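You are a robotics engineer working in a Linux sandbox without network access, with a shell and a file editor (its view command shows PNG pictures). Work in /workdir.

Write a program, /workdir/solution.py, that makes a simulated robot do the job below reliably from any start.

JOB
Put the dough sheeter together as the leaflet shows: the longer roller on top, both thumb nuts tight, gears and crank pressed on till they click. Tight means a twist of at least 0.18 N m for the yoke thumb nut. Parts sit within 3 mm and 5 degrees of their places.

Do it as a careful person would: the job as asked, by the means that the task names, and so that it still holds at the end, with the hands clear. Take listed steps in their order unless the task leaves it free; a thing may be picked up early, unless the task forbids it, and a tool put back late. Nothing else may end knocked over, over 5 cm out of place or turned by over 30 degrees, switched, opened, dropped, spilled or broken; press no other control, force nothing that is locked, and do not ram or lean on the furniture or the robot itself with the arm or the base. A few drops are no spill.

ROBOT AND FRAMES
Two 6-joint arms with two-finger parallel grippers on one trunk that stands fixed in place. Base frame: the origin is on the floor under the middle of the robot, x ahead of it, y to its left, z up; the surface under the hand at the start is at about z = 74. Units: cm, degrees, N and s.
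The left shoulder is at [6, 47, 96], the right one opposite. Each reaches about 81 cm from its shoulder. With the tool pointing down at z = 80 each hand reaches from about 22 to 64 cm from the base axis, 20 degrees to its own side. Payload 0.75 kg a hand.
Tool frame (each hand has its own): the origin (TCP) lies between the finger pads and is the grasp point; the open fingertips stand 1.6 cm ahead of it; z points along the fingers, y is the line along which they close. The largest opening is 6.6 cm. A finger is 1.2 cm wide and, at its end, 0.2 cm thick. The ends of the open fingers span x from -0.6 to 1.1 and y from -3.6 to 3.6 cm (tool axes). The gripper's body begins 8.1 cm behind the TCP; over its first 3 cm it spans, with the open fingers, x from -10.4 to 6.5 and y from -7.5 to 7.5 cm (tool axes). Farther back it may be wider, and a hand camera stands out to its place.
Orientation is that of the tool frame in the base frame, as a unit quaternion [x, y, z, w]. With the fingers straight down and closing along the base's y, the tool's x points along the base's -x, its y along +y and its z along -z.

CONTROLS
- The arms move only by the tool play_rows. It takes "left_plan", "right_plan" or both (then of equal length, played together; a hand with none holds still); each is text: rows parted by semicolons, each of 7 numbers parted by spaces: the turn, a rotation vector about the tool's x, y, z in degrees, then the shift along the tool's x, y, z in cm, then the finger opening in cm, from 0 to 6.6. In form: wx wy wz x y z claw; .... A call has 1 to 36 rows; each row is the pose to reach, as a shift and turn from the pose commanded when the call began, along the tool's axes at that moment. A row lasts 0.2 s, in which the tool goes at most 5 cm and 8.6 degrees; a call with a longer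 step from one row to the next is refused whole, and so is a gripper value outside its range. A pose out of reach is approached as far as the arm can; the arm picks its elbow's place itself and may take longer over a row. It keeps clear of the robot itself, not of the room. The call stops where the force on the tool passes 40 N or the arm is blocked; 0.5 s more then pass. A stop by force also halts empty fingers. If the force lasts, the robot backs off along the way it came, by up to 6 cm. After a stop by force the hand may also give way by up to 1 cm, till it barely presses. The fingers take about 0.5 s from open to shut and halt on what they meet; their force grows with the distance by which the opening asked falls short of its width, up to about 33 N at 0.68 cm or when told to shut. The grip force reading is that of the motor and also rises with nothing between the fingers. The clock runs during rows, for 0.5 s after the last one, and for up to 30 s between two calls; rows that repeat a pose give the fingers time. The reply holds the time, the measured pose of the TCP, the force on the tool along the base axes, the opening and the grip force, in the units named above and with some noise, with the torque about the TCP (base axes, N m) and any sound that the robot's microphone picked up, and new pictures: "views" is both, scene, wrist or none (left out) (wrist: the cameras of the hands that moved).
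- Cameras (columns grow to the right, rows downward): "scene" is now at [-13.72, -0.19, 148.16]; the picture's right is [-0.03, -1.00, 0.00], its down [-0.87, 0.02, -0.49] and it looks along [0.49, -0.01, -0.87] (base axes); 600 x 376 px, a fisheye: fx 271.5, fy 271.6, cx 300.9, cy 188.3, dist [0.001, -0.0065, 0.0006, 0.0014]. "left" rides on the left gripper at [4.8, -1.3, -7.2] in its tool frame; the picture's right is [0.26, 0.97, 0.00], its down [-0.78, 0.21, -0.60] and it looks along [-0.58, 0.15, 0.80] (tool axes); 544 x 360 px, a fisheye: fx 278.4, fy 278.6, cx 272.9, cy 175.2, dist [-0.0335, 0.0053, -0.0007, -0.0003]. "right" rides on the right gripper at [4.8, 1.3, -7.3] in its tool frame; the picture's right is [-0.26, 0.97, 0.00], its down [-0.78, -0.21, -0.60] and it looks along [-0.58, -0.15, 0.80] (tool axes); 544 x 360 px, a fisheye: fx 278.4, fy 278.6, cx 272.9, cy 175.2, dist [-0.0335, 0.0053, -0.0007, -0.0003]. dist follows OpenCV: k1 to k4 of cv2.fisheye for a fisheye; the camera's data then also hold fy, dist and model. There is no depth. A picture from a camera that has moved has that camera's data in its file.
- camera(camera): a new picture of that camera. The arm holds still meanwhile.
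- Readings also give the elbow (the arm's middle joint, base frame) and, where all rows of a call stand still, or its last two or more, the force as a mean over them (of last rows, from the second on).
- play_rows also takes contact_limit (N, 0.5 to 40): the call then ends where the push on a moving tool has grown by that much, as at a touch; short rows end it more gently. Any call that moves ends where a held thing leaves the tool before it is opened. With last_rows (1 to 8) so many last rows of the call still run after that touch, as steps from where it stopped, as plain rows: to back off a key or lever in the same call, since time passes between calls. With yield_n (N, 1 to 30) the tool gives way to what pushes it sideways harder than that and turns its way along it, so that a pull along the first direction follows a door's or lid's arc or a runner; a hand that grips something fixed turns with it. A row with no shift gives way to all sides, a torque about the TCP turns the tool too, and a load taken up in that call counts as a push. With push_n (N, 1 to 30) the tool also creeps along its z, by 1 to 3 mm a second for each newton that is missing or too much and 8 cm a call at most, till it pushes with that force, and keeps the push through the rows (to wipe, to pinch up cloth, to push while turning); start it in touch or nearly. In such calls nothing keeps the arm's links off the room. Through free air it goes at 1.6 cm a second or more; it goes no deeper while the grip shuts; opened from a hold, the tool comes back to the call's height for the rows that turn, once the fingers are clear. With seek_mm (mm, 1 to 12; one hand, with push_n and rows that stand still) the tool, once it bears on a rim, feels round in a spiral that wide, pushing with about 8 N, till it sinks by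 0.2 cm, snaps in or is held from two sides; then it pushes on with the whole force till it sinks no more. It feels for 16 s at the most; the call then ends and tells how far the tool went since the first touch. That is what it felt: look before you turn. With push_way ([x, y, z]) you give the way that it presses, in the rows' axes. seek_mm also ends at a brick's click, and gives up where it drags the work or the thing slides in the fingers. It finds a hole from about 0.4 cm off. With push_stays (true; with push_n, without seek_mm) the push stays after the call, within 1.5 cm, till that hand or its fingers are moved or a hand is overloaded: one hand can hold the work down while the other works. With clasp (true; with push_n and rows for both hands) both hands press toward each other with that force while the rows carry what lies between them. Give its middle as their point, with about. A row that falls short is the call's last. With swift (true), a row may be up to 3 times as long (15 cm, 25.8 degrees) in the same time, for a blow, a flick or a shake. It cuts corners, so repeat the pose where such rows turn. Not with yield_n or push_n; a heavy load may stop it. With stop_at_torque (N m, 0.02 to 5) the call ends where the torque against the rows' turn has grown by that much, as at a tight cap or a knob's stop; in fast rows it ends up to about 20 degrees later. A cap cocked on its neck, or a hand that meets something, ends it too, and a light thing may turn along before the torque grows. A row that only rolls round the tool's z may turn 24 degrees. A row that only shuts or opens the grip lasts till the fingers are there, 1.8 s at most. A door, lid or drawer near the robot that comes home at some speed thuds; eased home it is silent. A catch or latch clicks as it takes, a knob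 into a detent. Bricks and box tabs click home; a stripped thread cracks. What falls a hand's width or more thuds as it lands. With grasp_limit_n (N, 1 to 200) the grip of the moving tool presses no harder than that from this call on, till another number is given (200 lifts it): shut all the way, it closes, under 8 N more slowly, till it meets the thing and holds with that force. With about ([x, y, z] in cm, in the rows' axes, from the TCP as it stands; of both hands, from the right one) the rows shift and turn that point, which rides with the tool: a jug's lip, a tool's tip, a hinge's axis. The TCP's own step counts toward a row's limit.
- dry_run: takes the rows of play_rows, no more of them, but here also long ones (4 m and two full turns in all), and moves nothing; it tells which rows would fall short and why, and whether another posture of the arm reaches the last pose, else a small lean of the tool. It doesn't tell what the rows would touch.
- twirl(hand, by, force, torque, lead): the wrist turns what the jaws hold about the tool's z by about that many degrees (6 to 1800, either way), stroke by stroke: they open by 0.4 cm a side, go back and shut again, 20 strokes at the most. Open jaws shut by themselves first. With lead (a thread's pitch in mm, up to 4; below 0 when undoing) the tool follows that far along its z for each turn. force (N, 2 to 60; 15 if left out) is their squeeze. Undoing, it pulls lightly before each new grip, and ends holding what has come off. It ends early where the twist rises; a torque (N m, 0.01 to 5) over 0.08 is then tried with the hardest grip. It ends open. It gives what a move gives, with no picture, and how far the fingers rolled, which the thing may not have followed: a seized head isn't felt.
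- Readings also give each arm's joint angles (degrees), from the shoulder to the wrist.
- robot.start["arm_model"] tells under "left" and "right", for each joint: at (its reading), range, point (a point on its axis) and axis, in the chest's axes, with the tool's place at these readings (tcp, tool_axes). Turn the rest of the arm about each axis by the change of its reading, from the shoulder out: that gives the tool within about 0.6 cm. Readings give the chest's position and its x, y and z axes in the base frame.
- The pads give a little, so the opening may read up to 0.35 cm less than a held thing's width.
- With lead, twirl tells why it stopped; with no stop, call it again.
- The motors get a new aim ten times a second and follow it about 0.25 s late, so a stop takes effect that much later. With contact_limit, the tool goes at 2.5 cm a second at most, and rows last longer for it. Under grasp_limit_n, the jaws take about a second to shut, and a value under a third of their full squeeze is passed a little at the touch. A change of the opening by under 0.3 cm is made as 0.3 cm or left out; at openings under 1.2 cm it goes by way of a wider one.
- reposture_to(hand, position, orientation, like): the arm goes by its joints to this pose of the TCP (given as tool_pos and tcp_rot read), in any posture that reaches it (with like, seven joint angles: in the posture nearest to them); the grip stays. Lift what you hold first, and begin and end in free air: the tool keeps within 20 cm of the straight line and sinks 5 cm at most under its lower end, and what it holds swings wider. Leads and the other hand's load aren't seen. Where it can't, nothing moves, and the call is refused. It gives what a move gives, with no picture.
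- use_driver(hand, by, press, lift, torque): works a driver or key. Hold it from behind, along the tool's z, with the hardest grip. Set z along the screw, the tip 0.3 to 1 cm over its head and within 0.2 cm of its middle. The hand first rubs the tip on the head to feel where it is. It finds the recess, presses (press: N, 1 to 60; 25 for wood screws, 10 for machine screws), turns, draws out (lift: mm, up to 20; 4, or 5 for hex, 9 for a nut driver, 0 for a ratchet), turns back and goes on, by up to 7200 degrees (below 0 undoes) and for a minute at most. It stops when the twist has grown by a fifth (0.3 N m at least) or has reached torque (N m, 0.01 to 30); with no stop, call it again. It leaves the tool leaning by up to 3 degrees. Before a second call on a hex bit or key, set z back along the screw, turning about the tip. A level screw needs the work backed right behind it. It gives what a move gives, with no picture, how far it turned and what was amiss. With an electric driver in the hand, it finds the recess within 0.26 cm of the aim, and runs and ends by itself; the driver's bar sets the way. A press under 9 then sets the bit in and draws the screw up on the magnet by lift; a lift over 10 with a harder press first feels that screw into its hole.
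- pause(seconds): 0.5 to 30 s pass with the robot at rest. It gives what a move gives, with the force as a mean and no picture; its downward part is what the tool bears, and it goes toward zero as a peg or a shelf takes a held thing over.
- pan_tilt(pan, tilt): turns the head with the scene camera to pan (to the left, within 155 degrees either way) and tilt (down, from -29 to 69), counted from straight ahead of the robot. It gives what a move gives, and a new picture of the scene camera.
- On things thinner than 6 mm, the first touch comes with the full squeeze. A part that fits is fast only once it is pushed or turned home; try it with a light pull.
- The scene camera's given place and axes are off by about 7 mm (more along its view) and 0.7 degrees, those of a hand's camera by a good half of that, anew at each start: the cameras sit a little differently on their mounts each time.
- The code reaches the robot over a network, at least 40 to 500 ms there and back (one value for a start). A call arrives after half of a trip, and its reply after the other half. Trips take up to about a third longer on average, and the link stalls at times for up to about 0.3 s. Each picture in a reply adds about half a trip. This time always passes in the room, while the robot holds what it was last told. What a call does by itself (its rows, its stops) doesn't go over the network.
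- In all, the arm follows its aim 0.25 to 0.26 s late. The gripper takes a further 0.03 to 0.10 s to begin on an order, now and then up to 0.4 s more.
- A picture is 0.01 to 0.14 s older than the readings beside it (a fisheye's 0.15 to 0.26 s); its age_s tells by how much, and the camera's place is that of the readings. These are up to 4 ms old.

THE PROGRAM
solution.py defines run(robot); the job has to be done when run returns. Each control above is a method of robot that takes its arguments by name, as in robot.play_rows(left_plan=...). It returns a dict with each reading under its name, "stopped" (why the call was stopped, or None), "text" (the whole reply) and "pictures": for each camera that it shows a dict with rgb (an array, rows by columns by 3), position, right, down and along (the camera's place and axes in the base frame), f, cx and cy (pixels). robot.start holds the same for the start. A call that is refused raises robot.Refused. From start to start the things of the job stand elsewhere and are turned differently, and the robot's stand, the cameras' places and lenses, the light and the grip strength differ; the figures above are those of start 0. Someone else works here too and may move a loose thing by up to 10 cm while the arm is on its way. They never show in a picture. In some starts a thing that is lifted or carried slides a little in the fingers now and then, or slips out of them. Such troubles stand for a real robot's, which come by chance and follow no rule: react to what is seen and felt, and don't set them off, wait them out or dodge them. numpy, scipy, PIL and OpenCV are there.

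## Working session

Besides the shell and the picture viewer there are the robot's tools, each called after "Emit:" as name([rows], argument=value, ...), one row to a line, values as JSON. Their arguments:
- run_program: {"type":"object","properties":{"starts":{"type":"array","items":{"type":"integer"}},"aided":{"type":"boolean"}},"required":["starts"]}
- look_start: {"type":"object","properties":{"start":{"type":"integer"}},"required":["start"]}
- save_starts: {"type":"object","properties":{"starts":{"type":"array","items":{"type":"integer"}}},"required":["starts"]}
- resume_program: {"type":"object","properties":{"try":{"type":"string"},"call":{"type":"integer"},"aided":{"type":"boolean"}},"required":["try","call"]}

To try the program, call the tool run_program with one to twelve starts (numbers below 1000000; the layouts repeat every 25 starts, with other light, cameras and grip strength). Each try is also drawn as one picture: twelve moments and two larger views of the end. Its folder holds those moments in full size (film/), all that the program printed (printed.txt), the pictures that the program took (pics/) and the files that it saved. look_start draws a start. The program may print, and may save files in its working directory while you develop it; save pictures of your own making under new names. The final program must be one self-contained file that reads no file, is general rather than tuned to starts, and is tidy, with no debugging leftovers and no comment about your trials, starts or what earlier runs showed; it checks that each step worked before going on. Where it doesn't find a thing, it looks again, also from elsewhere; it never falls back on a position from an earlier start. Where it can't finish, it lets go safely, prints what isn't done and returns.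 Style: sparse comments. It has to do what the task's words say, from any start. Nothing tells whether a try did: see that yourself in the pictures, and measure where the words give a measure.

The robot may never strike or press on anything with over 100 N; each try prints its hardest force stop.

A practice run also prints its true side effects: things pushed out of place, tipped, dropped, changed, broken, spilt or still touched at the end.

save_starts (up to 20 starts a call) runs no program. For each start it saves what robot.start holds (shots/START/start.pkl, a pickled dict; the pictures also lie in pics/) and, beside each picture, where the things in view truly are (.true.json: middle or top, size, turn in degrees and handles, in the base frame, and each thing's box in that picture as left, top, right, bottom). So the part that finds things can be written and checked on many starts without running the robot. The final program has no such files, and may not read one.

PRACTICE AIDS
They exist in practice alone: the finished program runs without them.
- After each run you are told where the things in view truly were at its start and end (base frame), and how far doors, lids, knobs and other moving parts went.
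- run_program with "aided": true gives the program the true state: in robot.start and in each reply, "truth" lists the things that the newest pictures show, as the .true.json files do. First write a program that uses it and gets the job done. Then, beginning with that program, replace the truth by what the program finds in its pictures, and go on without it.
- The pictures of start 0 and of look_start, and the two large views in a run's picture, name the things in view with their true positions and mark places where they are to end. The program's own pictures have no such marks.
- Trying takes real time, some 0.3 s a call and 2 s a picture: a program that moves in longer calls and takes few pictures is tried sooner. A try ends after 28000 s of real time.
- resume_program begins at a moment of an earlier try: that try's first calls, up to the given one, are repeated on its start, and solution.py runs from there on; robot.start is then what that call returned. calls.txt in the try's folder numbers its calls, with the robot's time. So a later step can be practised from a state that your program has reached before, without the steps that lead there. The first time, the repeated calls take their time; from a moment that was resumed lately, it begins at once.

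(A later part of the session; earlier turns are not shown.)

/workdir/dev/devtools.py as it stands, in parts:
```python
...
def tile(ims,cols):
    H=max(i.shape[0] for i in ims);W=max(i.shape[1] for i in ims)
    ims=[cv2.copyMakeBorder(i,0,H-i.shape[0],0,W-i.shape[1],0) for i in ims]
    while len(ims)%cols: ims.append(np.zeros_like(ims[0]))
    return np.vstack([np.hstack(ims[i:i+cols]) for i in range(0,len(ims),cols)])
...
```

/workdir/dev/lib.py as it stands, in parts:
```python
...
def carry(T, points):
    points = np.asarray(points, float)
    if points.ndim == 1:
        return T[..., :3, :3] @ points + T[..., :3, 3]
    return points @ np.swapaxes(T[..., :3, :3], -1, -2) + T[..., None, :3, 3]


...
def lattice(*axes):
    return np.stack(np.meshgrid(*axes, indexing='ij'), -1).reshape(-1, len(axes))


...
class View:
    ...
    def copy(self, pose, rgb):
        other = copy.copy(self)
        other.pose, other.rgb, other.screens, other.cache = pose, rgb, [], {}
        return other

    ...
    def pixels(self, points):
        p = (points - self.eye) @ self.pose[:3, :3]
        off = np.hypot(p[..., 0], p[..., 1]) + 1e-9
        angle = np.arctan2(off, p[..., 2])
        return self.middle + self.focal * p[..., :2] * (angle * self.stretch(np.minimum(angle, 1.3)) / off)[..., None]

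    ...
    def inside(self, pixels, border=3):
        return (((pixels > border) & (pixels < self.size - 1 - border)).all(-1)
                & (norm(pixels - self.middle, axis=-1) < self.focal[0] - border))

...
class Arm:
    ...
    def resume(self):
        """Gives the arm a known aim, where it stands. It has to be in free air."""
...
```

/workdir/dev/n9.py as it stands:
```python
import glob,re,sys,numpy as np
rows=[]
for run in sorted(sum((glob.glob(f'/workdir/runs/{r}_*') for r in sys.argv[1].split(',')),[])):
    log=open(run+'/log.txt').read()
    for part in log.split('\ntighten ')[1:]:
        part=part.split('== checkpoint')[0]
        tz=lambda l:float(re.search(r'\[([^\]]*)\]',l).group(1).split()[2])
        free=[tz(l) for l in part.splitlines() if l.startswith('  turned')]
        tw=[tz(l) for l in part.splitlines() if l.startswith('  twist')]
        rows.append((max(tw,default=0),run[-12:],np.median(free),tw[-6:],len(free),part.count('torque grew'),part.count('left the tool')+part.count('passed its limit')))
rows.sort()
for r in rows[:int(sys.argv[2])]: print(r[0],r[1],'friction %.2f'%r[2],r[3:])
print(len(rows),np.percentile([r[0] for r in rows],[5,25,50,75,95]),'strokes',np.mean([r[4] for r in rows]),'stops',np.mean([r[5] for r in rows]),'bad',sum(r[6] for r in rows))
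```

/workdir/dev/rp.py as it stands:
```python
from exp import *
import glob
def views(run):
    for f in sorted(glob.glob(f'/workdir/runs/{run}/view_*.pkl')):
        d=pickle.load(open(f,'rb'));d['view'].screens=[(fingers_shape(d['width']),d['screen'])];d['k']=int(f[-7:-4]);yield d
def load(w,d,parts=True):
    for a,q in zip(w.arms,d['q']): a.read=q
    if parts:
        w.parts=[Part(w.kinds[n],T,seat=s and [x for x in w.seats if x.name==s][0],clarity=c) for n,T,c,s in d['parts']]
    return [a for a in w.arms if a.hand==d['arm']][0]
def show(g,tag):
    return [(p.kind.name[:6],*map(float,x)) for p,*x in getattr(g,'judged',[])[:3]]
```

Emit:
run_program(starts=[148,149,150,151,152,153,155,156,157,158,159,160])

```text
start 148: the program ran to its end; ended at 1796 s after 714 calls; force stops 0; side effects: none; picture: runs/054_start148/film.png
truly, at the start (base frame, cm): brass bottom bearing middle [30.2, -13.9, 74.7], turned 18.0 degrees; brass bottom bearing middle [31.4, -27.1, 74.7], turned -66.0 degrees; white middle bearing middle [41.9, 31.5, 75.9], turned -96.0 degrees; white middle bearing middle [38.7, 18.7, 75.9], turned -130.0 degrees; black top bearing middle [29.4, 21.3, 75.7], turned 4.0 degrees; black top bearing middle [63.7, -1.0, 75.7], turned -175.0 degrees; lower sheeter roller middle [52.2, 14.2, 76.6], turned 11.0 degrees; upper sheeter roller middle [59.9, 14.9, 76.6], turned -169.0 degrees; green sheeter yoke middle [61.9, -45.8, 74.5], turned 61.0 degrees; green sheeter yoke middle [64.0, -25.1, 74.5], turned 169.0 degrees; yoke thumb nut middle [56.8, -29.0, 74.6], turned 3.0 degrees; white sheeter gear middle [42.9, -42.0, 75.1], turned 29.0 degrees; red sheeter gear middle [47.3, -33.5, 75.1], turned -55.0 degrees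; sheeter crank middle [30.0, -46.5, 75.0], turned 170.0 degrees; roller rest middle [55.8, 15.8, 74.7], turned -79.0 degrees
truly, at the end (base frame, cm): brass bottom bearing middle [45.0, -7.6, 80.9], turned 90.0 degrees; white middle bearing middle [45.0, -7.6, 83.5], turned -90.0 degrees; black top bearing middle [45.0, -22.5, 87.0], turned 90.0 degrees; lower sheeter roller middle [45.0, -15.9, 81.6], turned 0.0 degrees; upper sheeter roller middle [45.0, -16.7, 85.3], turned -180.0 degrees; green sheeter yoke middle [45.1, -7.6, 89.3], turned 90.0 degrees; green sheeter yoke middle [45.0, -22.4, 89.3], turned -90.0 degrees; yoke thumb nut middle [42.3, -7.6, 90.4], turned 83.0 degrees; yoke thumb nut middle [42.3, -22.4, 90.4], turned -13.0 degrees; white sheeter gear middle [45.0, -24.8, 81.6], turned -180.0 degrees; red sheeter gear middle [45.0, -24.8, 85.3], turned 0.0 degrees; sheeter crank middle [45.0, -28.9, 82.3], turned 179.0 degrees
  push top bearing [64.07 -1.19 75.7 ] 7.78 True ('left', array([-8.67, -0.71]), array([56.88,  0.35, 75.7 ])) call 262
  efforts 45.74 17.76
SETBACK right top bearing the yoke is not gripped as meant call 281
SETBACK right top bearing the top bearing is not gripped as meant call 289
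  push top bearing [64.16 -1.29 75.7 ] 6.27 True ('left', array([-10.38,   1.24]), array([54.49, -1.71, 75.7 ])) call 290
  efforts 46.23 16.28
  push top bearing [64.16 -1.29 75.7 ] 8.75 False ('left', array([-11.65,  -0.93]), array([53.45, -1.06, 75.7 ])) call 299
  efforts 50.07 19.82
DONE
t 1796.3 cpu 175 views 127 MB 215

start 149: the program ran to its end; ended at 1888 s after 730 calls; force stops 0; side effects: none; picture: runs/054_start149/film.png
truly, at the start (base frame, cm): brass bottom bearing middle [51.2, 20.5, 74.7], turned 91.0 degrees; brass bottom bearing middle [21.7, 49.6, 74.7], turned -90.0 degrees; white middle bearing middle [32.4, 38.8, 75.9], turned 110.0 degrees; white middle bearing middle [27.7, 30.2, 75.9], turned 18.0 degrees; black top bearing middle [28.0, 14.7, 75.7], turned 57.0 degrees; black top bearing middle [23.7, 38.0, 75.7], turned 33.0 degrees; lower sheeter roller middle [46.8, 42.1, 76.6], turned 20.0 degrees; upper sheeter roller middle [54.3, 44.0, 76.6], turned -160.0 degrees; green sheeter yoke middle [54.7, 7.5, 74.5], turned 34.0 degrees; green sheeter yoke middle [51.5, -18.4, 74.5], turned 117.0 degrees; yoke thumb nut middle [36.4, -7.5, 74.6], turned -53.0 degrees; yoke thumb nut middle [48.1, -9.3, 74.6], turned 23.0 degrees; white sheeter gear middle [35.2, -16.8, 75.1], turned 66.0 degrees; red sheeter gear middle [26.0, -4.1, 75.1], turned 81.0 degrees; sheeter crank middle [43.2, -31.6, 75.0], turned -115.0 degrees; roller rest middle [50.1, 44.2, 74.7], turned -70.0 degrees
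truly, at the end (base frame, cm): brass bottom bearing middle [40.0, 2.6, 80.9], turned -90.0 degrees; white middle bearing middle [40.0, 2.5, 83.5], turned -90.0 degrees; black top bearing middle [40.0, 17.4, 87.0], turned 90.0 degrees; black top bearing middle [40.0, 2.6, 87.0], turned -90.0 degrees; lower sheeter roller middle [40.0, 9.1, 81.6], turned 0.0 degrees; upper sheeter roller middle [40.0, 8.3, 85.3], turned 180.0 degrees; green sheeter yoke middle [39.9, 17.3, 89.3], turned 90.0 degrees; green sheeter yoke middle [40.1, 2.7, 89.3], turned -90.0 degrees; yoke thumb nut middle [37.3, 17.4, 90.4], turned 25.0 degrees; yoke thumb nut middle [37.3, 2.6, 90.4], turned 9.0 degrees; white sheeter gear middle [40.0, 0.2, 81.6], turned 0.0 degrees; red sheeter gear middle [39.9, 0.2, 85.3], turned 180.0 degrees; sheeter crank middle [39.9, -3.9, 82.3], turned 179.0 degrees; roller rest middle [50.1, 44.2, 74.7], turned -71.0 degrees
  push yoke [54.53  7.41 74.5 ] 12.51 True ('left', array([ 4.05, -5.62]), array([57.47,  2.54, 74.5 ])) call 248
  efforts inf inf
  push yoke [54.53  7.41 74.5 ] 14.46 False ('left', array([ 1.72, -7.17]), array([57.37,  1.36, 74.5 ])) call 269
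  efforts inf inf
SETBACK rm stopped: stopped in row 4 (left hand): the held thing left the tool call 270
  push yoke [54.53  7.41 74.5 ] 11.62 True ('left', array([ 0.99, -6.47]), array([56.68,  2.52, 74.5 ])) call 275
  efforts inf 45.66
  push yoke [54.53  7.41 74.5 ] 13.96 False ('left', array([ 6.52, -7.77]), array([58.85,  0.09, 74.5 ])) call 283
  efforts inf inf
  push yoke [58.22  0.26 74.5 ] 3.99 False ('left', array([-5.33, -4.7 ]), array([55.21, -2.71, 74.5 ])) call 295
  efforts 47.8 54.57
  push yoke [58.22  0.26 74.5 ] 5.11 True ('right', array([-2.96, -8.41]), array([55.15, -4.37, 74.5 ])) call 302
  efforts 52.75 47.1
  push yoke [58.22  0.26 74.5 ] 8.02 False ('right', array([-9.96, -6.12]), array([52.78, -5.61, 74.5 ])) call 339
  efforts 46.87 18.47
  push yoke [58.22  0.26 74.5 ] 4.68 False ('right', array([-5.26, -4.85]), array([54.91, -3.44, 74.5 ])) call 342
  efforts inf 56.48
  push yoke [54.2  -3.28 74.5 ] 6.05 False ('right', array([-1.39, -7.41]), array([51.06, -8.64, 74.5 ])) call 356
  efforts 43.07 16.45
DONE
t 1887.8 cpu 268 views 138 MB 231

start 150: the program ran to its end; ended at 1569 s after 628 calls; force stops 0; side effects: none; picture: runs/054_start150/film.png
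truly, at the start (base frame, cm): brass bottom bearing middle [28.8, 24.3, 74.7], turned 95.0 degrees; brass bottom bearing middle [27.6, 18.6, 74.7], turned 106.0 degrees; white middle bearing middle [52.1, 2.7, 75.9], turned 28.0 degrees; white middle bearing middle [23.3, -0.6, 75.9], turned 21.0 degrees; black top bearing middle [27.5, 10.7, 75.7], turned 163.0 degrees; black top bearing middle [61.3, 7.7, 75.7], turned -173.0 degrees; lower sheeter roller middle [42.9, 20.7, 76.6], turned 13.0 degrees; upper sheeter roller middle [50.5, 21.7, 76.6], turned -167.0 degrees; green sheeter yoke middle [50.6, -28.2, 74.5], turned -100.0 degrees; green sheeter yoke middle [37.8, -38.2, 74.5], turned -52.0 degrees; yoke thumb nut middle [66.1, -27.7, 74.6], turned -149.0 degrees; yoke thumb nut middle [43.8, -21.2, 74.6], turned 88.0 degrees; white sheeter gear middle [49.5, -54.8, 75.1], turned -161.0 degrees; red sheeter gear middle [32.7, -28.1, 75.1], turned 70.0 degrees; sheeter crank middle [57.7, -8.6, 75.0], turned 36.0 degrees; roller rest middle [46.4, 22.5, 74.7], turned -77.0 degrees
truly, at the end (base frame, cm): black top bearing middle [40.0, 2.4, 87.0], turned -90.0 degrees; black top bearing middle [40.0, -12.4, 87.0], turned 90.0 degrees; lower sheeter roller middle [40.0, -5.9, 81.6], turned 0.0 degrees; upper sheeter roller middle [40.0, -6.7, 85.3], turned -180.0 degrees; green sheeter yoke middle [40.1, -12.3, 89.3], turned 90.0 degrees; green sheeter yoke middle [40.0, 2.4, 89.3], turned 91.0 degrees; yoke thumb nut middle [37.3, -12.4, 90.4], turned -82.0 degrees; yoke thumb nut middle [37.3, 2.4, 90.4], turned 19.0 degrees; red sheeter gear middle [40.0, -14.8, 85.3], turned -180.0 degrees; sheeter crank middle [40.0, -18.9, 82.3], turned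 2.0 degrees
  push crank [57.45 -8.52 75.01] 12.65 True ('right', array([  2.91, -10.25]), array([ 58.32, -16.3 ,  75.01])) call 254
  efforts 44.64 0.39
  push crank [57.45 -8.52 75.01] 12.93 False ('right', array([-8.49, -8.36]), array([ 53.08, -17.04,  75.01])) call 262
  efforts 42.33 1.9
SETBACK there is no room for the hand call 274
DONE
t 1569.4 cpu 135 views 107 MB 216

start 151: the program ran to its end; ended at 1675 s after 752 calls; force stops 0; side effects: none; picture: runs/054_start151/film.png
truly, at the start (base frame, cm): brass bottom bearing middle [38.8, 27.5, 74.7], turned -12.0 degrees; brass bottom bearing middle [39.9, -17.4, 74.7], turned 58.0 degrees; white middle bearing middle [42.4, -3.2, 75.9], turned -179.0 degrees; white middle bearing middle [44.6, 24.3, 75.9], turned 133.0 degrees; black top bearing middle [46.6, 38.9, 75.7], turned 37.0 degrees; black top bearing middle [63.3, 12.4, 75.7], turned 149.0 degrees; lower sheeter roller middle [57.0, 30.8, 76.6], turned -28.0 degrees; upper sheeter roller middle [63.4, 26.5, 76.6], turned 152.0 degrees; green sheeter yoke middle [51.8, -20.4, 74.5], turned -156.0 degrees; yoke thumb nut middle [58.9, -36.9, 74.6], turned 127.0 degrees; yoke thumb nut middle [52.8, -32.1, 74.6], turned -1.0 degrees; white sheeter gear middle [40.9, -29.4, 75.1], turned -159.0 degrees; red sheeter gear middle [62.5, -50.2, 75.1], turned 66.0 degrees; sheeter crank middle [63.8, -25.6, 75.0], turned 41.0 degrees; roller rest middle [60.8, 29.8, 74.7], turned -118.0 degrees
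truly, at the end (base frame, cm): brass bottom bearing middle [55.0, 2.5, 80.9], turned 90.0 degrees; brass bottom bearing middle [55.0, -12.4, 80.9], turned 90.0 degrees; white middle bearing middle [55.0, -12.4, 83.5], turned 90.0 degrees; white middle bearing middle [55.0, 2.5, 83.5], turned 90.0 degrees; black top bearing middle [55.0, 2.5, 87.0], turned -90.0 degrees; black top bearing middle [55.0, -12.4, 87.0], turned 90.0 degrees; lower sheeter roller middle [55.0, -5.9, 81.6], turned 0.0 degrees; upper sheeter roller middle [55.1, -6.7, 85.3], turned 180.0 degrees; green sheeter yoke middle [54.9, -12.5, 89.3], turned -90.0 degrees; green sheeter yoke middle [55.0, 2.4, 89.3], turned 90.0 degrees; yoke thumb nut middle [52.3, -12.4, 90.4], turned 87.0 degrees; yoke thumb nut middle [52.3, 2.4, 90.4], turned -47.0 degrees; sheeter crank middle [55.8, -18.9, 82.4], turned 0.0 degrees
  push yoke [ 67.03 -14.49  74.5 ] 17.34 True ('right', array([-5.73, -6.3 ]), array([ 60.77, -19.25,  74.5 ])) call 253
  efforts 46.05 37.06
  push yoke [ 66.94 -14.61  74.5 ] 21.57 False ('right', array([-7.24, -7.89]), array([ 60.41, -21.64,  74.5 ])) call 263
  efforts 44.98 54.78
DONE
t 1675.1 cpu 126 views 101 MB 221

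start 152: the program ran to its end; ended at 1491 s after 631 calls; force stops 0; side effects: none; picture: runs/054_start152/film.png
truly, at the start (base frame, cm): brass bottom bearing middle [46.8, 14.6, 74.7], turned -78.0 degrees; brass bottom bearing middle [31.0, -5.7, 74.7], turned -73.0 degrees; white middle bearing middle [29.3, 11.7, 75.9], turned -89.0 degrees; white middle bearing middle [31.6, 38.5, 75.9], turned 113.0 degrees; black top bearing middle [24.7, 6.4, 75.7], turned 153.0 degrees; black top bearing middle [36.7, 17.9, 75.7], turned -102.0 degrees; lower sheeter roller middle [42.3, 31.1, 76.6], turned -16.0 degrees; upper sheeter roller middle [49.5, 28.3, 76.6], turned 164.0 degrees; green sheeter yoke middle [25.5, -5.3, 74.5], turned 5.0 degrees; green sheeter yoke middle [63.7, -29.9, 74.5], turned -17.0 degrees; yoke thumb nut middle [51.5, -35.3, 74.6], turned -130.0 degrees; yoke thumb nut middle [28.8, -40.3, 74.6], turned 61.0 degrees; white sheeter gear middle [44.3, -34.3, 75.1], turned 4.0 degrees; red sheeter gear middle [32.5, -27.9, 75.1], turned -46.0 degrees; sheeter crank middle [44.0, -21.3, 75.0], turned 130.0 degrees; roller rest middle [46.3, 31.0, 74.7], turned -106.0 degrees
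truly, at the end (base frame, cm): black top bearing middle [40.0, 7.5, 87.0], turned -90.0 degrees; black top bearing middle [40.0, -7.4, 87.0], turned -90.0 degrees; lower sheeter roller middle [40.0, -0.9, 81.6], turned 0.0 degrees; upper sheeter roller middle [40.0, -1.7, 85.3], turned -180.0 degrees; green sheeter yoke middle [40.0, -7.3, 89.3], turned -90.0 degrees; green sheeter yoke middle [39.9, 7.5, 89.3], turned -90.0 degrees; yoke thumb nut middle [37.3, 7.4, 90.4], turned 173.0 degrees; yoke thumb nut middle [37.3, -7.4, 90.4], turned -141.0 degrees; red sheeter gear middle [40.0, -9.8, 85.3], turned 0.0 degrees; sheeter crank middle [40.0, -13.9, 82.3], turned 179.0 degrees; roller rest middle [46.3, 31.0, 74.7], turned -106.0 degrees
SETBACK left bottom bearing the bottom bearing is not gripped as meant call 71
SETBACK right top bearing the right top bearing does not go down call 243
DONE
t 1490.5 cpu 82 views 97 MB 220

start 153: the program ran to its end; ended at 2294 s after 951 calls; force stops 0; side effects: none; picture: runs/054_start153/film.png
truly, at the start (base frame, cm): brass bottom bearing middle [33.6, 6.5, 74.7], turned -162.0 degrees; white middle bearing middle [32.8, -1.3, 75.9], turned -161.0 degrees; white middle bearing middle [35.1, 14.6, 75.9], turned -11.0 degrees; black top bearing middle [44.6, 37.1, 75.7], turned 152.0 degrees; black top bearing middle [34.1, 34.5, 75.7], turned -118.0 degrees; lower sheeter roller middle [51.8, 33.9, 76.6], turned -10.0 degrees; upper sheeter roller middle [59.3, 31.8, 76.6], turned 170.0 degrees; green sheeter yoke middle [54.2, -31.6, 74.5], turned -61.0 degrees; green sheeter yoke middle [34.7, -13.2, 74.5], turned 32.0 degrees; yoke thumb nut middle [43.0, -32.4, 74.6], turned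 -82.0 degrees; yoke thumb nut middle [60.6, -37.6, 74.6], turned -69.0 degrees; white sheeter gear middle [53.3, -17.2, 75.1], turned 6.0 degrees; red sheeter gear middle [34.8, -30.6, 75.1], turned -85.0 degrees; sheeter crank middle [46.9, -45.2, 75.0], turned 175.0 degrees; roller rest middle [55.8, 34.1, 74.7], turned -100.0 degrees
truly, at the end (base frame, cm): brass bottom bearing middle [50.0, -7.4, 80.9], turned 90.0 degrees; white middle bearing middle [50.0, -7.4, 83.5], turned 90.0 degrees; white middle bearing middle [50.0, 7.5, 83.5], turned 90.0 degrees; black top bearing middle [50.0, -7.4, 87.0], turned 90.0 degrees; black top bearing middle [50.0, 7.5, 87.0], turned 90.0 degrees; lower sheeter roller middle [50.0, -0.9, 81.6], turned 0.0 degrees; upper sheeter roller middle [50.0, -1.7, 85.3], turned -180.0 degrees; green sheeter yoke middle [49.9, -7.5, 89.3], turned -90.0 degrees; green sheeter yoke middle [50.0, 7.4, 89.3], turned 90.0 degrees; yoke thumb nut middle [47.3, -7.4, 90.4], turned -152.0 degrees; yoke thumb nut middle [47.3, 7.4, 90.4], turned 30.0 degrees; red sheeter gear middle [50.0, -9.7, 85.3], turned -180.0 degrees; sheeter crank middle [50.0, -13.9, 82.3], turned 179.0 degrees; roller rest middle [55.8, 34.1, 74.7], turned -100.0 degrees
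  push bottom bearing [60.48  8.78 74.7 ] 14.93 True ('left', array([4.79, 7.34]), array([60.91, 14.34, 74.7 ])) call 80
  efforts 46.95 31.84
  push bottom bearing [60.48  8.78 74.7 ] 14.92 False ('left', array([-3.89,  5.36]), array([57.98, 14.01, 74.7 ])) call 99
  efforts 44.13 22.71
SETBACK right thumb nut  stopped: stopped in row 10 (right hand): the held thing left the tool call 558
SETBACK right thumb nut the right thumb nut spins freely and has to be turned over call 712
DONE
t 2293.9 cpu 164 views 120 MB 220

start 155: the program ran to its end; ended at 1776 s after 678 calls; force stops 0; side effects: none; picture: runs/054_start155/film.png
truly, at the start (base frame, cm): brass bottom bearing middle [46.7, 4.2, 74.7], turned -158.0 degrees; brass bottom bearing middle [33.1, -7.4, 74.7], turned -116.0 degrees; white middle bearing middle [38.9, 29.2, 75.9], turned 0.0 degrees; white middle bearing middle [35.8, 4.5, 75.9], turned -167.0 degrees; black top bearing middle [36.5, 21.8, 75.7], turned 156.0 degrees; black top bearing middle [33.0, -1.9, 75.7], turned 6.0 degrees; lower sheeter roller middle [52.9, 19.5, 76.6], turned 12.0 degrees; upper sheeter roller middle [60.6, 20.4, 76.6], turned -168.0 degrees; green sheeter yoke middle [47.8, -45.2, 74.5], turned 170.0 degrees; green sheeter yoke middle [61.2, -32.8, 74.5], turned -165.0 degrees; yoke thumb nut middle [41.6, -41.5, 74.6], turned -99.0 degrees; yoke thumb nut middle [50.8, -27.0, 74.6], turned 174.0 degrees; white sheeter gear middle [29.3, -28.2, 75.1], turned 159.0 degrees; red sheeter gear middle [31.5, -18.7, 75.1], turned -174.0 degrees; sheeter crank middle [60.7, -17.8, 75.0], turned -121.0 degrees; roller rest middle [56.5, 21.2, 74.7], turned -78.0 degrees
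truly, at the end (base frame, cm): black top bearing middle [45.0, -17.4, 87.0], turned 90.0 degrees; lower sheeter roller middle [45.0, -10.9, 81.6], turned 0.0 degrees; upper sheeter roller middle [45.1, -11.7, 85.3], turned 0.0 degrees; green sheeter yoke middle [45.0, -2.5, 89.3], turned -90.0 degrees; green sheeter yoke middle [44.9, -17.4, 89.3], turned -89.0 degrees; yoke thumb nut middle [42.3, -17.4, 90.4], turned -15.0 degrees; yoke thumb nut middle [42.3, -2.6, 90.4], turned 63.0 degrees; sheeter crank middle [45.5, -23.9, 82.4], turned 0.0 degrees
SETBACK red gear m stopped: stopped in row 4 (right hand): the held thing left the tool call 598
SETBACK red gear the red gear is not in its seat call 611
DONE
t 1775.4 cpu 121 views 116 MB 220

start 156: the program ran to its end; ended at 1367 s after 543 calls; force stops 0; side effects: none; picture: runs/054_start156/film.png
truly, at the start (base frame, cm): brass bottom bearing middle [29.4, 39.0, 74.7], turned -30.0 degrees; brass bottom bearing middle [30.0, 46.4, 74.7], turned -77.0 degrees; white middle bearing middle [30.5, -5.6, 75.9], turned -84.0 degrees; black top bearing middle [37.2, 25.5, 75.7], turned -46.0 degrees; black top bearing middle [47.2, 25.0, 75.7], turned -148.0 degrees; lower sheeter roller middle [44.9, 41.9, 76.6], turned 8.0 degrees; upper sheeter roller middle [52.6, 42.3, 76.6], turned -172.0 degrees; green sheeter yoke middle [54.4, -38.8, 74.5], turned -11.0 degrees; green sheeter yoke middle [54.7, -13.5, 74.5], turned 156.0 degrees; yoke thumb nut middle [31.4, -15.5, 74.6], turned -33.0 degrees; yoke thumb nut middle [50.7, -31.5, 74.6], turned 89.0 degrees; white sheeter gear middle [51.0, -21.7, 75.1], turned -177.0 degrees; red sheeter gear middle [37.1, -28.5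, 75.1], turned 76.0 degrees; sheeter crank middle [41.0, -8.4, 75.0], turned 49.0 degrees; roller rest middle [48.6, 43.4, 74.7], turned -82.0 degrees
truly, at the end (base frame, cm): brass bottom bearing middle [40.0, 2.6, 80.9], turned 90.0 degrees; white middle bearing middle [40.0, 2.5, 83.5], turned -90.0 degrees; black top bearing middle [40.0, 2.6, 87.0], turned 90.0 degrees; black top bearing middle [40.0, 17.4, 87.0], turned -90.0 degrees; lower sheeter roller middle [40.0, 9.1, 81.6], turned 0.0 degrees; upper sheeter roller middle [40.0, 8.3, 85.3], turned 180.0 degrees; green sheeter yoke middle [40.1, 17.4, 89.3], turned -90.0 degrees; green sheeter yoke middle [40.1, 2.7, 89.3], turned 90.0 degrees; yoke thumb nut middle [37.3, 17.4, 90.4], turned 58.0 degrees; yoke thumb nut middle [37.3, 2.6, 90.4], turned 39.0 degrees; white sheeter gear middle [40.0, 0.2, 81.6], turned 0.0 degrees; red sheeter gear middle [40.0, 0.2, 85.3], turned 0.0 degrees; sheeter crank middle [39.9, -3.9, 82.3], turned 179.0 degrees; roller rest middle [48.6, 43.4, 74.7], turned -82.0 degrees
DONE
t 1366.7 cpu 78 views 96 MB 210

start 157: the program ran to its end; ended at 1401 s after 610 calls; force stops 1, the hardest at 41 N; side effects: none; picture: runs/054_start157/film.png
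truly, at the start (base frame, cm): brass bottom bearing middle [23.0, 42.3, 74.7], turned -58.0 degrees; white middle bearing middle [27.3, 60.0, 75.9], turned -63.0 degrees; white middle bearing middle [24.8, 34.5, 75.9], turned -93.0 degrees; black top bearing middle [29.9, 22.8, 75.7], turned -62.0 degrees; black top bearing middle [54.0, 30.2, 75.7], turned -87.0 degrees; lower sheeter roller middle [37.2, 46.8, 76.6], turned 11.0 degrees; upper sheeter roller middle [44.9, 47.5, 76.6], turned -169.0 degrees; green sheeter yoke middle [28.6, -11.0, 74.5], turned 146.0 degrees; green sheeter yoke middle [45.3, 0.3, 74.5], turned 159.0 degrees; yoke thumb nut middle [37.1, 0.3, 74.6], turned -6.0 degrees; yoke thumb nut middle [26.1, -1.5, 74.6], turned 48.0 degrees; white sheeter gear middle [42.0, -22.0, 75.1], turned 3.0 degrees; red sheeter gear middle [28.4, 8.2, 75.1], turned 33.0 degrees; sheeter crank middle [50.3, -13.0, 75.0], turned 115.0 degrees; roller rest middle [40.8, 48.4, 74.7], turned -79.0 degrees
truly, at the end (base frame, cm): brass bottom bearing middle [40.0, 12.6, 80.9], turned -90.0 degrees; white middle bearing middle [40.0, 12.6, 83.5], turned -90.0 degrees; black top bearing middle [40.0, 12.6, 87.0], turned -90.0 degrees; black top bearing middle [40.0, 27.4, 87.0], turned -90.0 degrees; lower sheeter roller middle [40.0, 19.0, 81.6], turned 0.0 degrees; upper sheeter roller middle [40.0, 18.3, 85.3], turned 0.0 degrees; green sheeter yoke middle [40.1, 27.3, 89.3], turned 90.0 degrees; green sheeter yoke middle [40.1, 12.5, 89.3], turned 90.0 degrees; yoke thumb nut middle [37.3, 12.6, 90.4], turned 78.0 degrees; yoke thumb nut middle [37.3, 27.4, 90.4], turned 129.0 degrees; white sheeter gear middle [40.0, 10.2, 81.6], turned 180.0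 degrees; red sheeter gear middle [40.0, 10.2, 85.3], turned 180.0 degrees; sheeter crank middle [41.1, 6.1, 88.0], turned 0.0 degrees; roller rest middle [40.8, 48.4, 74.7], turned -79.0 degrees
SETBACK right yoke the fingers did not get round the yoke call 231
SETBACK red gear e tool passed its limit at 41 N (the readings are from after the stop) call 566
DONE
t 1400.9 cpu 68 views 87 MB 222

start 158: the program ran to its end; ended at 2209 s after 757 calls; force stops 0; side effects: none; picture: runs/054_start158/film.png
truly, at the start (base frame, cm): brass bottom bearing middle [38.3, 14.5, 74.7], turned 152.0 degrees; brass bottom bearing middle [28.4, -6.4, 74.7], turned 124.0 degrees; white middle bearing middle [27.7, 39.1, 75.9], turned 57.0 degrees; white middle bearing middle [40.1, 36.2, 75.9], turned -74.0 degrees; black top bearing middle [27.2, 25.2, 75.7], turned -137.0 degrees; black top bearing middle [46.6, 12.7, 75.7], turned 51.0 degrees; lower sheeter roller middle [54.9, 21.8, 76.6], turned 2.0 degrees; upper sheeter roller middle [62.6, 21.3, 76.6], turned -178.0 degrees; green sheeter yoke middle [39.3, -31.2, 74.5], turned 126.0 degrees; yoke thumb nut middle [61.3, -41.2, 74.6], turned -73.0 degrees; yoke thumb nut middle [66.8, -9.9, 74.6], turned -160.0 degrees; white sheeter gear middle [41.9, -21.1, 75.1], turned -75.0 degrees; red sheeter gear middle [31.0, -29.2, 75.1], turned -72.0 degrees; sheeter crank middle [35.9, -44.1, 75.0], turned -135.0 degrees
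truly, at the end (base frame, cm): black top bearing middle [45.0, 7.4, 87.0], turned 90.0 degrees; black top bearing middle [45.0, -7.4, 87.0], turned 90.0 degrees; lower sheeter roller middle [45.0, -0.9, 81.6], turned 0.0 degrees; upper sheeter roller middle [45.0, -1.7, 85.3], turned -180.0 degrees; green sheeter yoke middle [45.1, -7.4, 89.3], turned 90.0 degrees; green sheeter yoke middle [45.1, 7.4, 89.3], turned 91.0 degrees; yoke thumb nut middle [42.3, 7.4, 90.4], turned 10.0 degrees; yoke thumb nut middle [42.3, -7.4, 90.4], turned 151.0 degrees; red sheeter gear middle [45.0, -9.8, 85.3], turned 0.0 degrees; sheeter crank middle [45.0, -13.9, 82.3], turned 2.0 degrees
  push yoke [60.89 -2.   74.5 ] 9.29 True ('left', array([ 1.54, -6.14]), array([61.4 , -6.94, 74.5 ])) call 266
  efforts 46.83 37.37
  push yoke [60.89 -2.   74.5 ] 6.82 False ('left', array([ 0.64, -4.99]), array([61.48, -5.66, 74.5 ])) call 290
  efforts 44.43 40.25
  push yoke [61.51 -5.17 74.5 ] 5.0 False ('left', array([ 1.69, -2.85]), array([61.78, -7.45, 74.5 ])) call 297
  efforts 41.47 39.33
  push yoke [61.66 -6.3  74.5 ] 3.16 False ('left', array([-0.65, -3.08]), array([61.45, -7.99, 74.5 ])) call 307
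  efforts 44.25 37.89
  push yoke [61.61 -7.21 74.5 ] 2.28 False ('left', array([ 0.15, -1.49]), array([61.67, -8.25, 74.5 ])) call 318
  efforts 39.55 35.55
  push yoke [61.61 -7.76 74.5 ] 1.77 False ('left', array([-0.8 , -1.27]), array([61.37, -8.6 , 74.5 ])) call 329
  efforts 41.27 40.0
  push yoke [61.58 -8.22 74.5 ] 13.37 True ('right', array([  1.48, -10.13]), array([ 60.57, -17.14,  74.5 ])) call 340
  efforts 37.64 7.35
  push yoke [61.58 -8.22 74.5 ] 12.26 False ('right', array([ 2.3 , -8.78]), array([ 61.14, -15.54,  74.5 ])) call 369
  efforts 37.02 7.35
  push yoke [ 60.94 -10.97  74.5 ] 9.24 False ('right', array([ -1.39, -10.64]), array([ 56.77, -15.54,  74.5 ])) call 377
  efforts 36.42 20.54
DONE
t 2208.5 cpu 213 views 141 MB 215

start 159: the program ran to its end; ended at 1446 s after 585 calls; force stops 0; side effects: none; picture: runs/054_start159/film.png
truly, at the start (base frame, cm): brass bottom bearing middle [32.2, 26.6, 74.7], turned 85.0 degrees; brass bottom bearing middle [25.8, 4.9, 74.7], turned 105.0 degrees; white middle bearing middle [26.7, 41.5, 75.9], turned -173.0 degrees; white middle bearing middle [56.3, 22.1, 75.9], turned -46.0 degrees; black top bearing middle [24.1, 17.1, 75.7], turned -137.0 degrees; black top bearing middle [32.5, 15.0, 75.7], turned 85.0 degrees; lower sheeter roller middle [41.6, 23.4, 76.6], turned 0.0 degrees; upper sheeter roller middle [49.3, 22.6, 76.6], turned 180.0 degrees; green sheeter yoke middle [42.3, -25.1, 74.5], turned 58.0 degrees; green sheeter yoke middle [49.8, -14.4, 74.5], turned -165.0 degrees; yoke thumb nut middle [49.8, -39.7, 74.6], turned 46.0 degrees; yoke thumb nut middle [29.4, -34.9, 74.6], turned 137.0 degrees; white sheeter gear middle [28.7, -14.7, 75.1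], turned 143.0 degrees; red sheeter gear middle [54.8, -22.9, 75.1], turned 16.0 degrees; sheeter crank middle [33.5, -25.1, 75.0], turned -95.0 degrees; roller rest middle [45.4, 24.3, 74.7], turned -90.0 degrees
truly, at the end (base frame, cm): black top bearing middle [40.0, -7.4, 87.0], turned 90.0 degrees; black top bearing middle [40.0, 7.4, 87.0], turned -90.0 degrees; lower sheeter roller middle [40.0, -0.9, 81.6], turned 0.0 degrees; upper sheeter roller middle [39.9, -1.7, 85.3], turned 180.0 degrees; green sheeter yoke middle [40.0, 7.5, 89.3], turned -90.0 degrees; green sheeter yoke middle [40.0, -7.4, 89.3], turned 90.0 degrees; yoke thumb nut middle [37.3, -7.4, 90.4], turned 122.0 degrees; yoke thumb nut middle [37.3, 7.4, 90.4], turned 108.0 degrees; white sheeter gear middle [40.0, -9.8, 81.6], turned 180.0 degrees; red sheeter gear middle [39.9, -9.8, 85.3], turned -180.0 degrees; sheeter crank middle [39.9, -13.9, 82.3], turned 179.0 degrees; roller rest middle [45.4, 24.3, 74.7], turned -90.0 degrees
DONE
t 1445.9 cpu 80 views 96 MB 221

start 160: the program ran to its end; ended at 1627 s after 635 calls; force stops 0; side effects: none; picture: runs/054_start160/film.png
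truly, at the start (base frame, cm): brass bottom bearing middle [29.5, 24.8, 74.7], turned 178.0 degrees; brass bottom bearing middle [32.9, 15.5, 74.7], turned -16.0 degrees; white middle bearing middle [40.5, 26.7, 75.9], turned 54.0 degrees; white middle bearing middle [34.2, 20.8, 75.9], turned -91.0 degrees; black top bearing middle [30.3, 48.7, 75.7], turned -140.0 degrees; black top bearing middle [66.7, 25.5, 75.7], turned -170.0 degrees; lower sheeter roller middle [49.2, 36.3, 76.6], turned -9.0 degrees; upper sheeter roller middle [56.7, 34.5, 76.6], turned 171.0 degrees; green sheeter yoke middle [32.5, -12.3, 74.5], turned 118.0 degrees; green sheeter yoke middle [59.6, -14.1, 74.5], turned 79.0 degrees; yoke thumb nut middle [28.4, -20.0, 74.6], turned 28.0 degrees; yoke thumb nut middle [66.4, -26.6, 74.6], turned 0.0 degrees; white sheeter gear middle [32.1, 3.0, 75.1], turned -77.0 degrees; red sheeter gear middle [48.4, -27.5, 75.1], turned -153.0 degrees; sheeter crank middle [46.5, -13.6, 75.0], turned -9.0 degrees; roller rest middle [53.2, 36.7, 74.7], turned -99.0 degrees
truly, at the end (base frame, cm): black top bearing middle [45.0, 12.5, 87.0], turned 90.0 degrees; black top bearing middle [45.0, -2.4, 87.0], turned -90.0 degrees; lower sheeter roller middle [45.0, 4.1, 81.6], turned 0.0 degrees; upper sheeter roller middle [45.1, 3.3, 85.3], turned -180.0 degrees; green sheeter yoke middle [45.0, 12.4, 89.3], turned 90.0 degrees; green sheeter yoke middle [45.1, -2.3, 89.3], turned 90.0 degrees; yoke thumb nut middle [42.3, 12.4, 90.4], turned 99.0 degrees; yoke thumb nut middle [42.3, -2.4, 90.4], turned -66.0 degrees; white sheeter gear middle [45.0, -4.7, 81.6], turned 180.0 degrees; red sheeter gear middle [45.1, -4.7, 85.3], turned -180.0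 degrees; sheeter crank middle [45.2, -8.9, 82.3], turned 0.0 degrees; roller rest middle [53.1, 36.7, 74.7], turned -99.0 degrees
DONE
t 1626.7 cpu 83 views 96 MB 220
```

View /workdir/runs/054_start157/film.png

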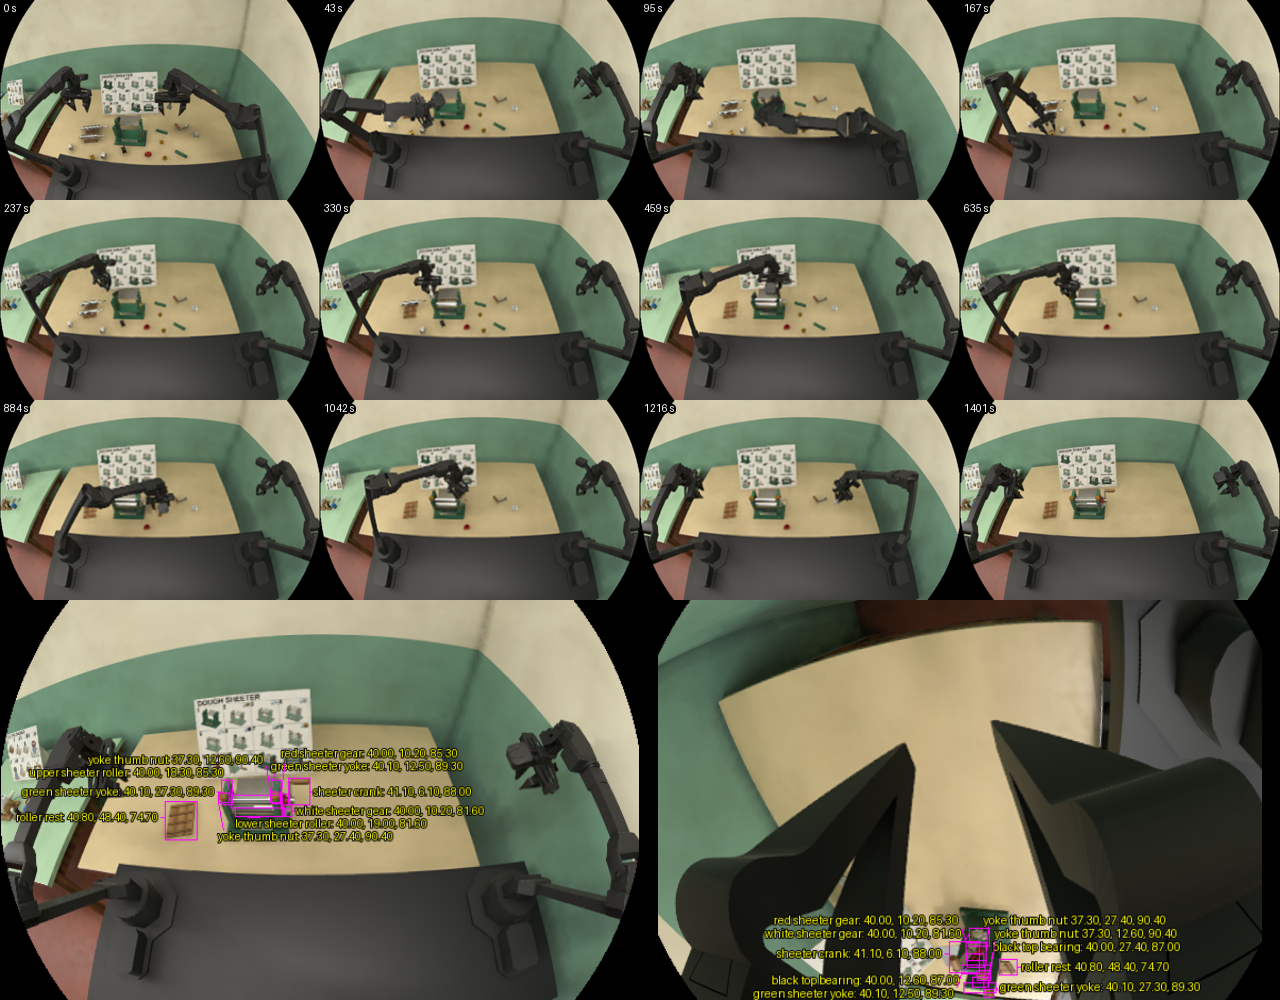

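```bash
cd /workdir; awk '/checkpoint s13/,0' runs/054_start157/log.txt | cut -c1-200; cd dev; python n9.py 054 8
```

```text
== checkpoint s13 after call 548
red gear cost 0.12 right direct [28.51  8.34 75.1 ] t 1249.3 call 548
  [view 78 table]
  hover [-0.06 -0.06 -0.    0.03  0.   -0.12] 12.89 16
  at part [ 0.13 -0.1  -0.07 -0.02 -0.25 -0.18] open 4.46
  width 1.93 of 2.06 z [ 0.12  0.23 -0.96] [-1.3 -2.9  1.1]
  [view 79 hold]
  hold  [-0.07  0.01 -0.    0.01 -0.04  0.54] q 0.67 | loose [-0.08  0.01 -0.    0.07 -0.29  0.61] 0.67
  [view 80 hold]
  hold  [ 0.   -0.   -0.    0.02  0.05  0.28] q 0.68 | loose [ 0.01 -0.   -0.01  0.13  0.32  0.34] 0.68
  frame [-0.06  0.03  0.01  0.04 -0.06  0.19] q 0.69 226.42
  short -0.0 z [ 0.24  0.96 -0.11] right
  lined up [ 0.03 -4.04 -0.07 -0.18  0.31  0.12]
  feel 3.5 left 3.28 [ 0.54 -3.28 -0.2  -0.29 -0.13 -0.26] [ -7.6 -14.7   5.2]
  feel 3.5 left 3.09 [ 0.11 -3.09 -0.1  -0.05  0.18 -0.59] [-0.7 -4.3  2.4]
  feel 3.5 left 3.3 [ 0.15 -3.3  -0.04 -0.57  0.11 -0.73] [-1.  -4.3 -3.9]
  feel 3.5 left 3.16 [ 0.13 -3.16 -0.03 -0.17  0.06 -0.55] [ 1.1 -1.7 -4.3]
  feel 3.5 left 2.91 [ 0.23 -2.91 -0.07 -0.16  0.52 -0.22] [-2.2 -3.   1.4]
  feel 3.5 left 2.91 [ 0.23 -2.91 -0.07 -0.16  0.52 -0.22] [-2.2 -3.   1.4]
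  feel 3.5 left 2.91 [ 0.23 -2.91 -0.07 -0.16  0.52 -0.22] [-2.2 -3.   1.4]
SETBACK red gear e tool passed its limit at 41 N (the readings are from after the stop) call 566
  [view 81 hold]
  hold SLID [ 0.    0.02 -0.01 -0.08  0.24  1.26] q 0.53 | loose [ 0.08 -0.01 -0.09  1.15  6.02  3.95] 0.67
  [view 82 hold]
  hold  [-0.    0.    0.    0.05  0.01  0.05] q 0.66 | loose [-0.    0.    0.01  0.26  0.19  0.07] 0.66
  frame [ 0.09 -0.    0.    0.07 -0.04 -0.12] q 0.7 108.09
  short -0.0 z [-0.22  0.93 -0.29] right
  lined up [ 0.05 -3.8  -0.02  0.1   0.11 -0.17]
  feel 3.5 left 3.31 [ 0.23 -3.31 -0.11 -0.12 -0.48  0.09] [-12.3 -20.7   6.9]
  feel 3.5 left 3.31 [ 0.21 -3.31 -0.08  0.07 -0.42  0.43] [ -9.  -15.4   4.9]
  feel 3.5 left 3.23 [ 0.18 -3.23 -0.03  0.02 -0.63  0.48] [ -9.3 -16.4   5.6]
  feel 3.5 left 2.55 [-0.04 -2.55  0.   -0.08 -0.09 -0.02] [-1.  -1.1  1.3]
  feel 0.95 left 0.35 [-0.07 -0.35  0.04  0.01  0.11  0.12] [-3.4 -4.9  1.3]
  feel 0.95 left 0.35 [-0.07 -0.35  0.04  0.01  0.11  0.12] [-3.4 -4.9  1.3]
  feel 0.95 left 0.35 [-0.07 -0.35  0.04  0.01  0.11  0.12] [-3.4 -4.9  1.3]
  feel 0.95 left 0.35 [-0.07 -0.35  0.04  0.01  0.11  0.12] [-3.4 -4.9  1.3]
  press 9 [-3.89  5.75  1.38] [-0.01 -0.04 -0.02  0.13  0.03  0.06] []
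  press 16 [-2.12 14.07  1.52] [-0.06  0.01 -0.01  0.21  0.01 -0.  ] []
  press 21 [-4.76 17.68 -0.52] [-0.08  0.12 -0.02  0.35  0.03 -0.35] ['snap']
  down -0.06 [-0.05  0.06  0.01  0.4   0.19 -0.52] [ 2.8  2.7 -1. ]
  [view 83 seated]
  frame [ 0.03 -0.01  0.01  0.13 -0.1  -0.01] q 0.71 115.31
  seated 0.64 118.69 0.96 short 0.01
== checkpoint s14 after call 588
crank cost 2.25 right direct [ 50.4  -13.05  75.01] t 1349.2 call 588
  [view 84 table]
  hover [-0.14  0.02 -0.    0.01  0.04  0.33] 6.4 16
  at part [ 0.06  0.02  0.09 -0.04  0.09  0.18] open 4.5
  width 2.1 of 2.1 z [-0.11 -0.07 -0.99] [4.1 2.1 6.7]
  [view 85 hold]
  hold  [ 0.02  0.01 -0.   -0.24  0.16  0.02] q 0.71 | loose [ 0.    0.    0.05 -1.02  0.92 -0.34] 0.72
  [view 86 hold]
  hold  [ 0.01  0.   -0.   -0.15 -0.02 -0.03] q 0.68 | loose [-0.02 -0.    0.06 -0.85  0.04 -0.34] 0.69
  frame [ 0.   -0.09 -0.   -0.06 -0.    0.04] q 0.52 33.57
  short -0.0 z [ 0.96  0.13 -0.26] right
  lined up [-0.06 -1.59 -0.    0.13 -0.31  0.37]
  feel 1.3 left 0.45 [-0.03 -0.45 -0.02  0.16 -0.03  0.06] [-1.9 -7.1  1.8]
  feel 1.3 left 0.45 [-0.03 -0.45 -0.02  0.16 -0.03  0.06] [-1.9 -7.1  1.8]
  feel 1.3 left 0.45 [-0.03 -0.45 -0.02  0.16 -0.03  0.06] [-1.9 -7.1  1.8]
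  feel 1.3 left 0.45 [-0.03 -0.45 -0.02  0.16 -0.03  0.06] [-1.9 -7.1  1.8]
  press 9 [-0.85  9.97  0.72] [-0.26  0.13  0.04  0.32  0.2   0.32] []
  press 16 [-3.03 14.16  0.45] [-0.2   0.24  0.07  0.46  0.31  0.61] ['snap']
  down -0.2 [-0.18  0.2   0.05  0.54  0.04  0.75] [ 0.4  4.7 -1.1]
  [view 87 seated]
  frame [ 0.    0.1  -0.    0.06 -0.    0.05] q 0.58 30.14
  seated 0.72 62.1 0.87 short -0.01
DONE
t 1400.9 cpu 68 views 87 MB 222
0.05 054_start153 friction 0.02 ([0.04, 0.02, 0.03, 0.03, -0.01, -0.02], 15, 0, 0)
0.29 054_start151 friction 0.04 ([0.07, 0.01, 0.03, 0.05, 0.29, 0.29], 17, 1, 0)
0.33 054_start148 friction -0.03 ([0.01, 0.05, 0.02, 0.04, 0.32, 0.33], 12, 7, 0)
0.36 054_start158 friction 0.04 ([0.06, 0.07, 0.07, 0.0, 0.02, 0.36], 8, 2, 0)
0.38 054_start152 friction 0.03 ([0.13, 0.03, 0.35, 0.38], 8, 2, 0)
0.39 054_start149 friction 0.00 ([0.39], 7, 1, 0)
0.39 054_start159 friction 0.02 ([0.1, 0.39, 0.35], 9, 2, 1)
0.4 054_start148 friction 0.02 ([0.05, 0.05, 0.03, 0.05, 0.04, 0.4], 9, 1, 1)
25 [0.298 0.39  0.42  0.45  0.48 ] strokes 12.76 stops 3.52 bad 6
```

```bash
cd /workdir && ls tmp/*.png | head -50; ls pics | head
```

```text
tmp/a.png
tmp/b.png
tmp/c.png
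tmp/m.png
tmp/ov0.png
tmp/ov1.png
tmp/ov2.png
```

```bash
cd /workdir/dev && cat > lf.py <<'E'
from rp import *
import sys
# the best views of the leaflet, rectified
best=[]
for run in glob.glob('/workdir/runs/05[34]_*'):
    run=run.split('/')[-1];w=resume(f'{run}/ck_s0.pkl',None)
    for f in sorted(glob.glob(f'/workdir/runs/{run}/view_*.pkl'))[:40]:
        d=pickle.load(open(f,'rb'));v=d['view'];v.screens=[]
        P=carry(w.leaflet@BOARD,lattice([0],np.linspace(-21,21,9),[0,5,10]))
        for part,name in ((P[:15],'a'),(P[12:],'b')):
            if v.inside(v.pixels(part)).all(): best.append((norm(part-v.eye,axis=1).max(),name,f,w.leaflet))
best.sort(key=lambda b:b[0]);ims=[]
for name in 'ab':
  for b in [b for b in best if b[1]==name][:2]:
    v=pickle.load(open(b[2],'rb'))['view'];v.screens=[]
    ys,zs=np.meshgrid(np.linspace(21,-21,840),np.linspace(29.7,0,594))
    px=v.pixels(carry(b[3]@BOARD,np.dstack([0*ys,ys,zs]))).astype(np.float32)
    ims.append(cv2.remap(v.rgb[...,::-1].copy(),px[...,0],px[...,1],cv2.INTER_CUBIC));print(b[:3])
cv2.imwrite('../tmp/a.png',tile(ims,2))
E
python lf.py
```

```text
(np.float64(31.429439732731712), 'a', '/workdir/runs/053_start142/view_040.pkl')
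(np.float64(31.663419056903585), 'a', '/workdir/runs/053_start142/view_039.pkl')
(np.float64(34.00499144669846), 'b', '/workdir/runs/053_start141/view_026.pkl')
(np.float64(34.13587153614494), 'b', '/workdir/runs/053_start141/view_027.pkl')
```

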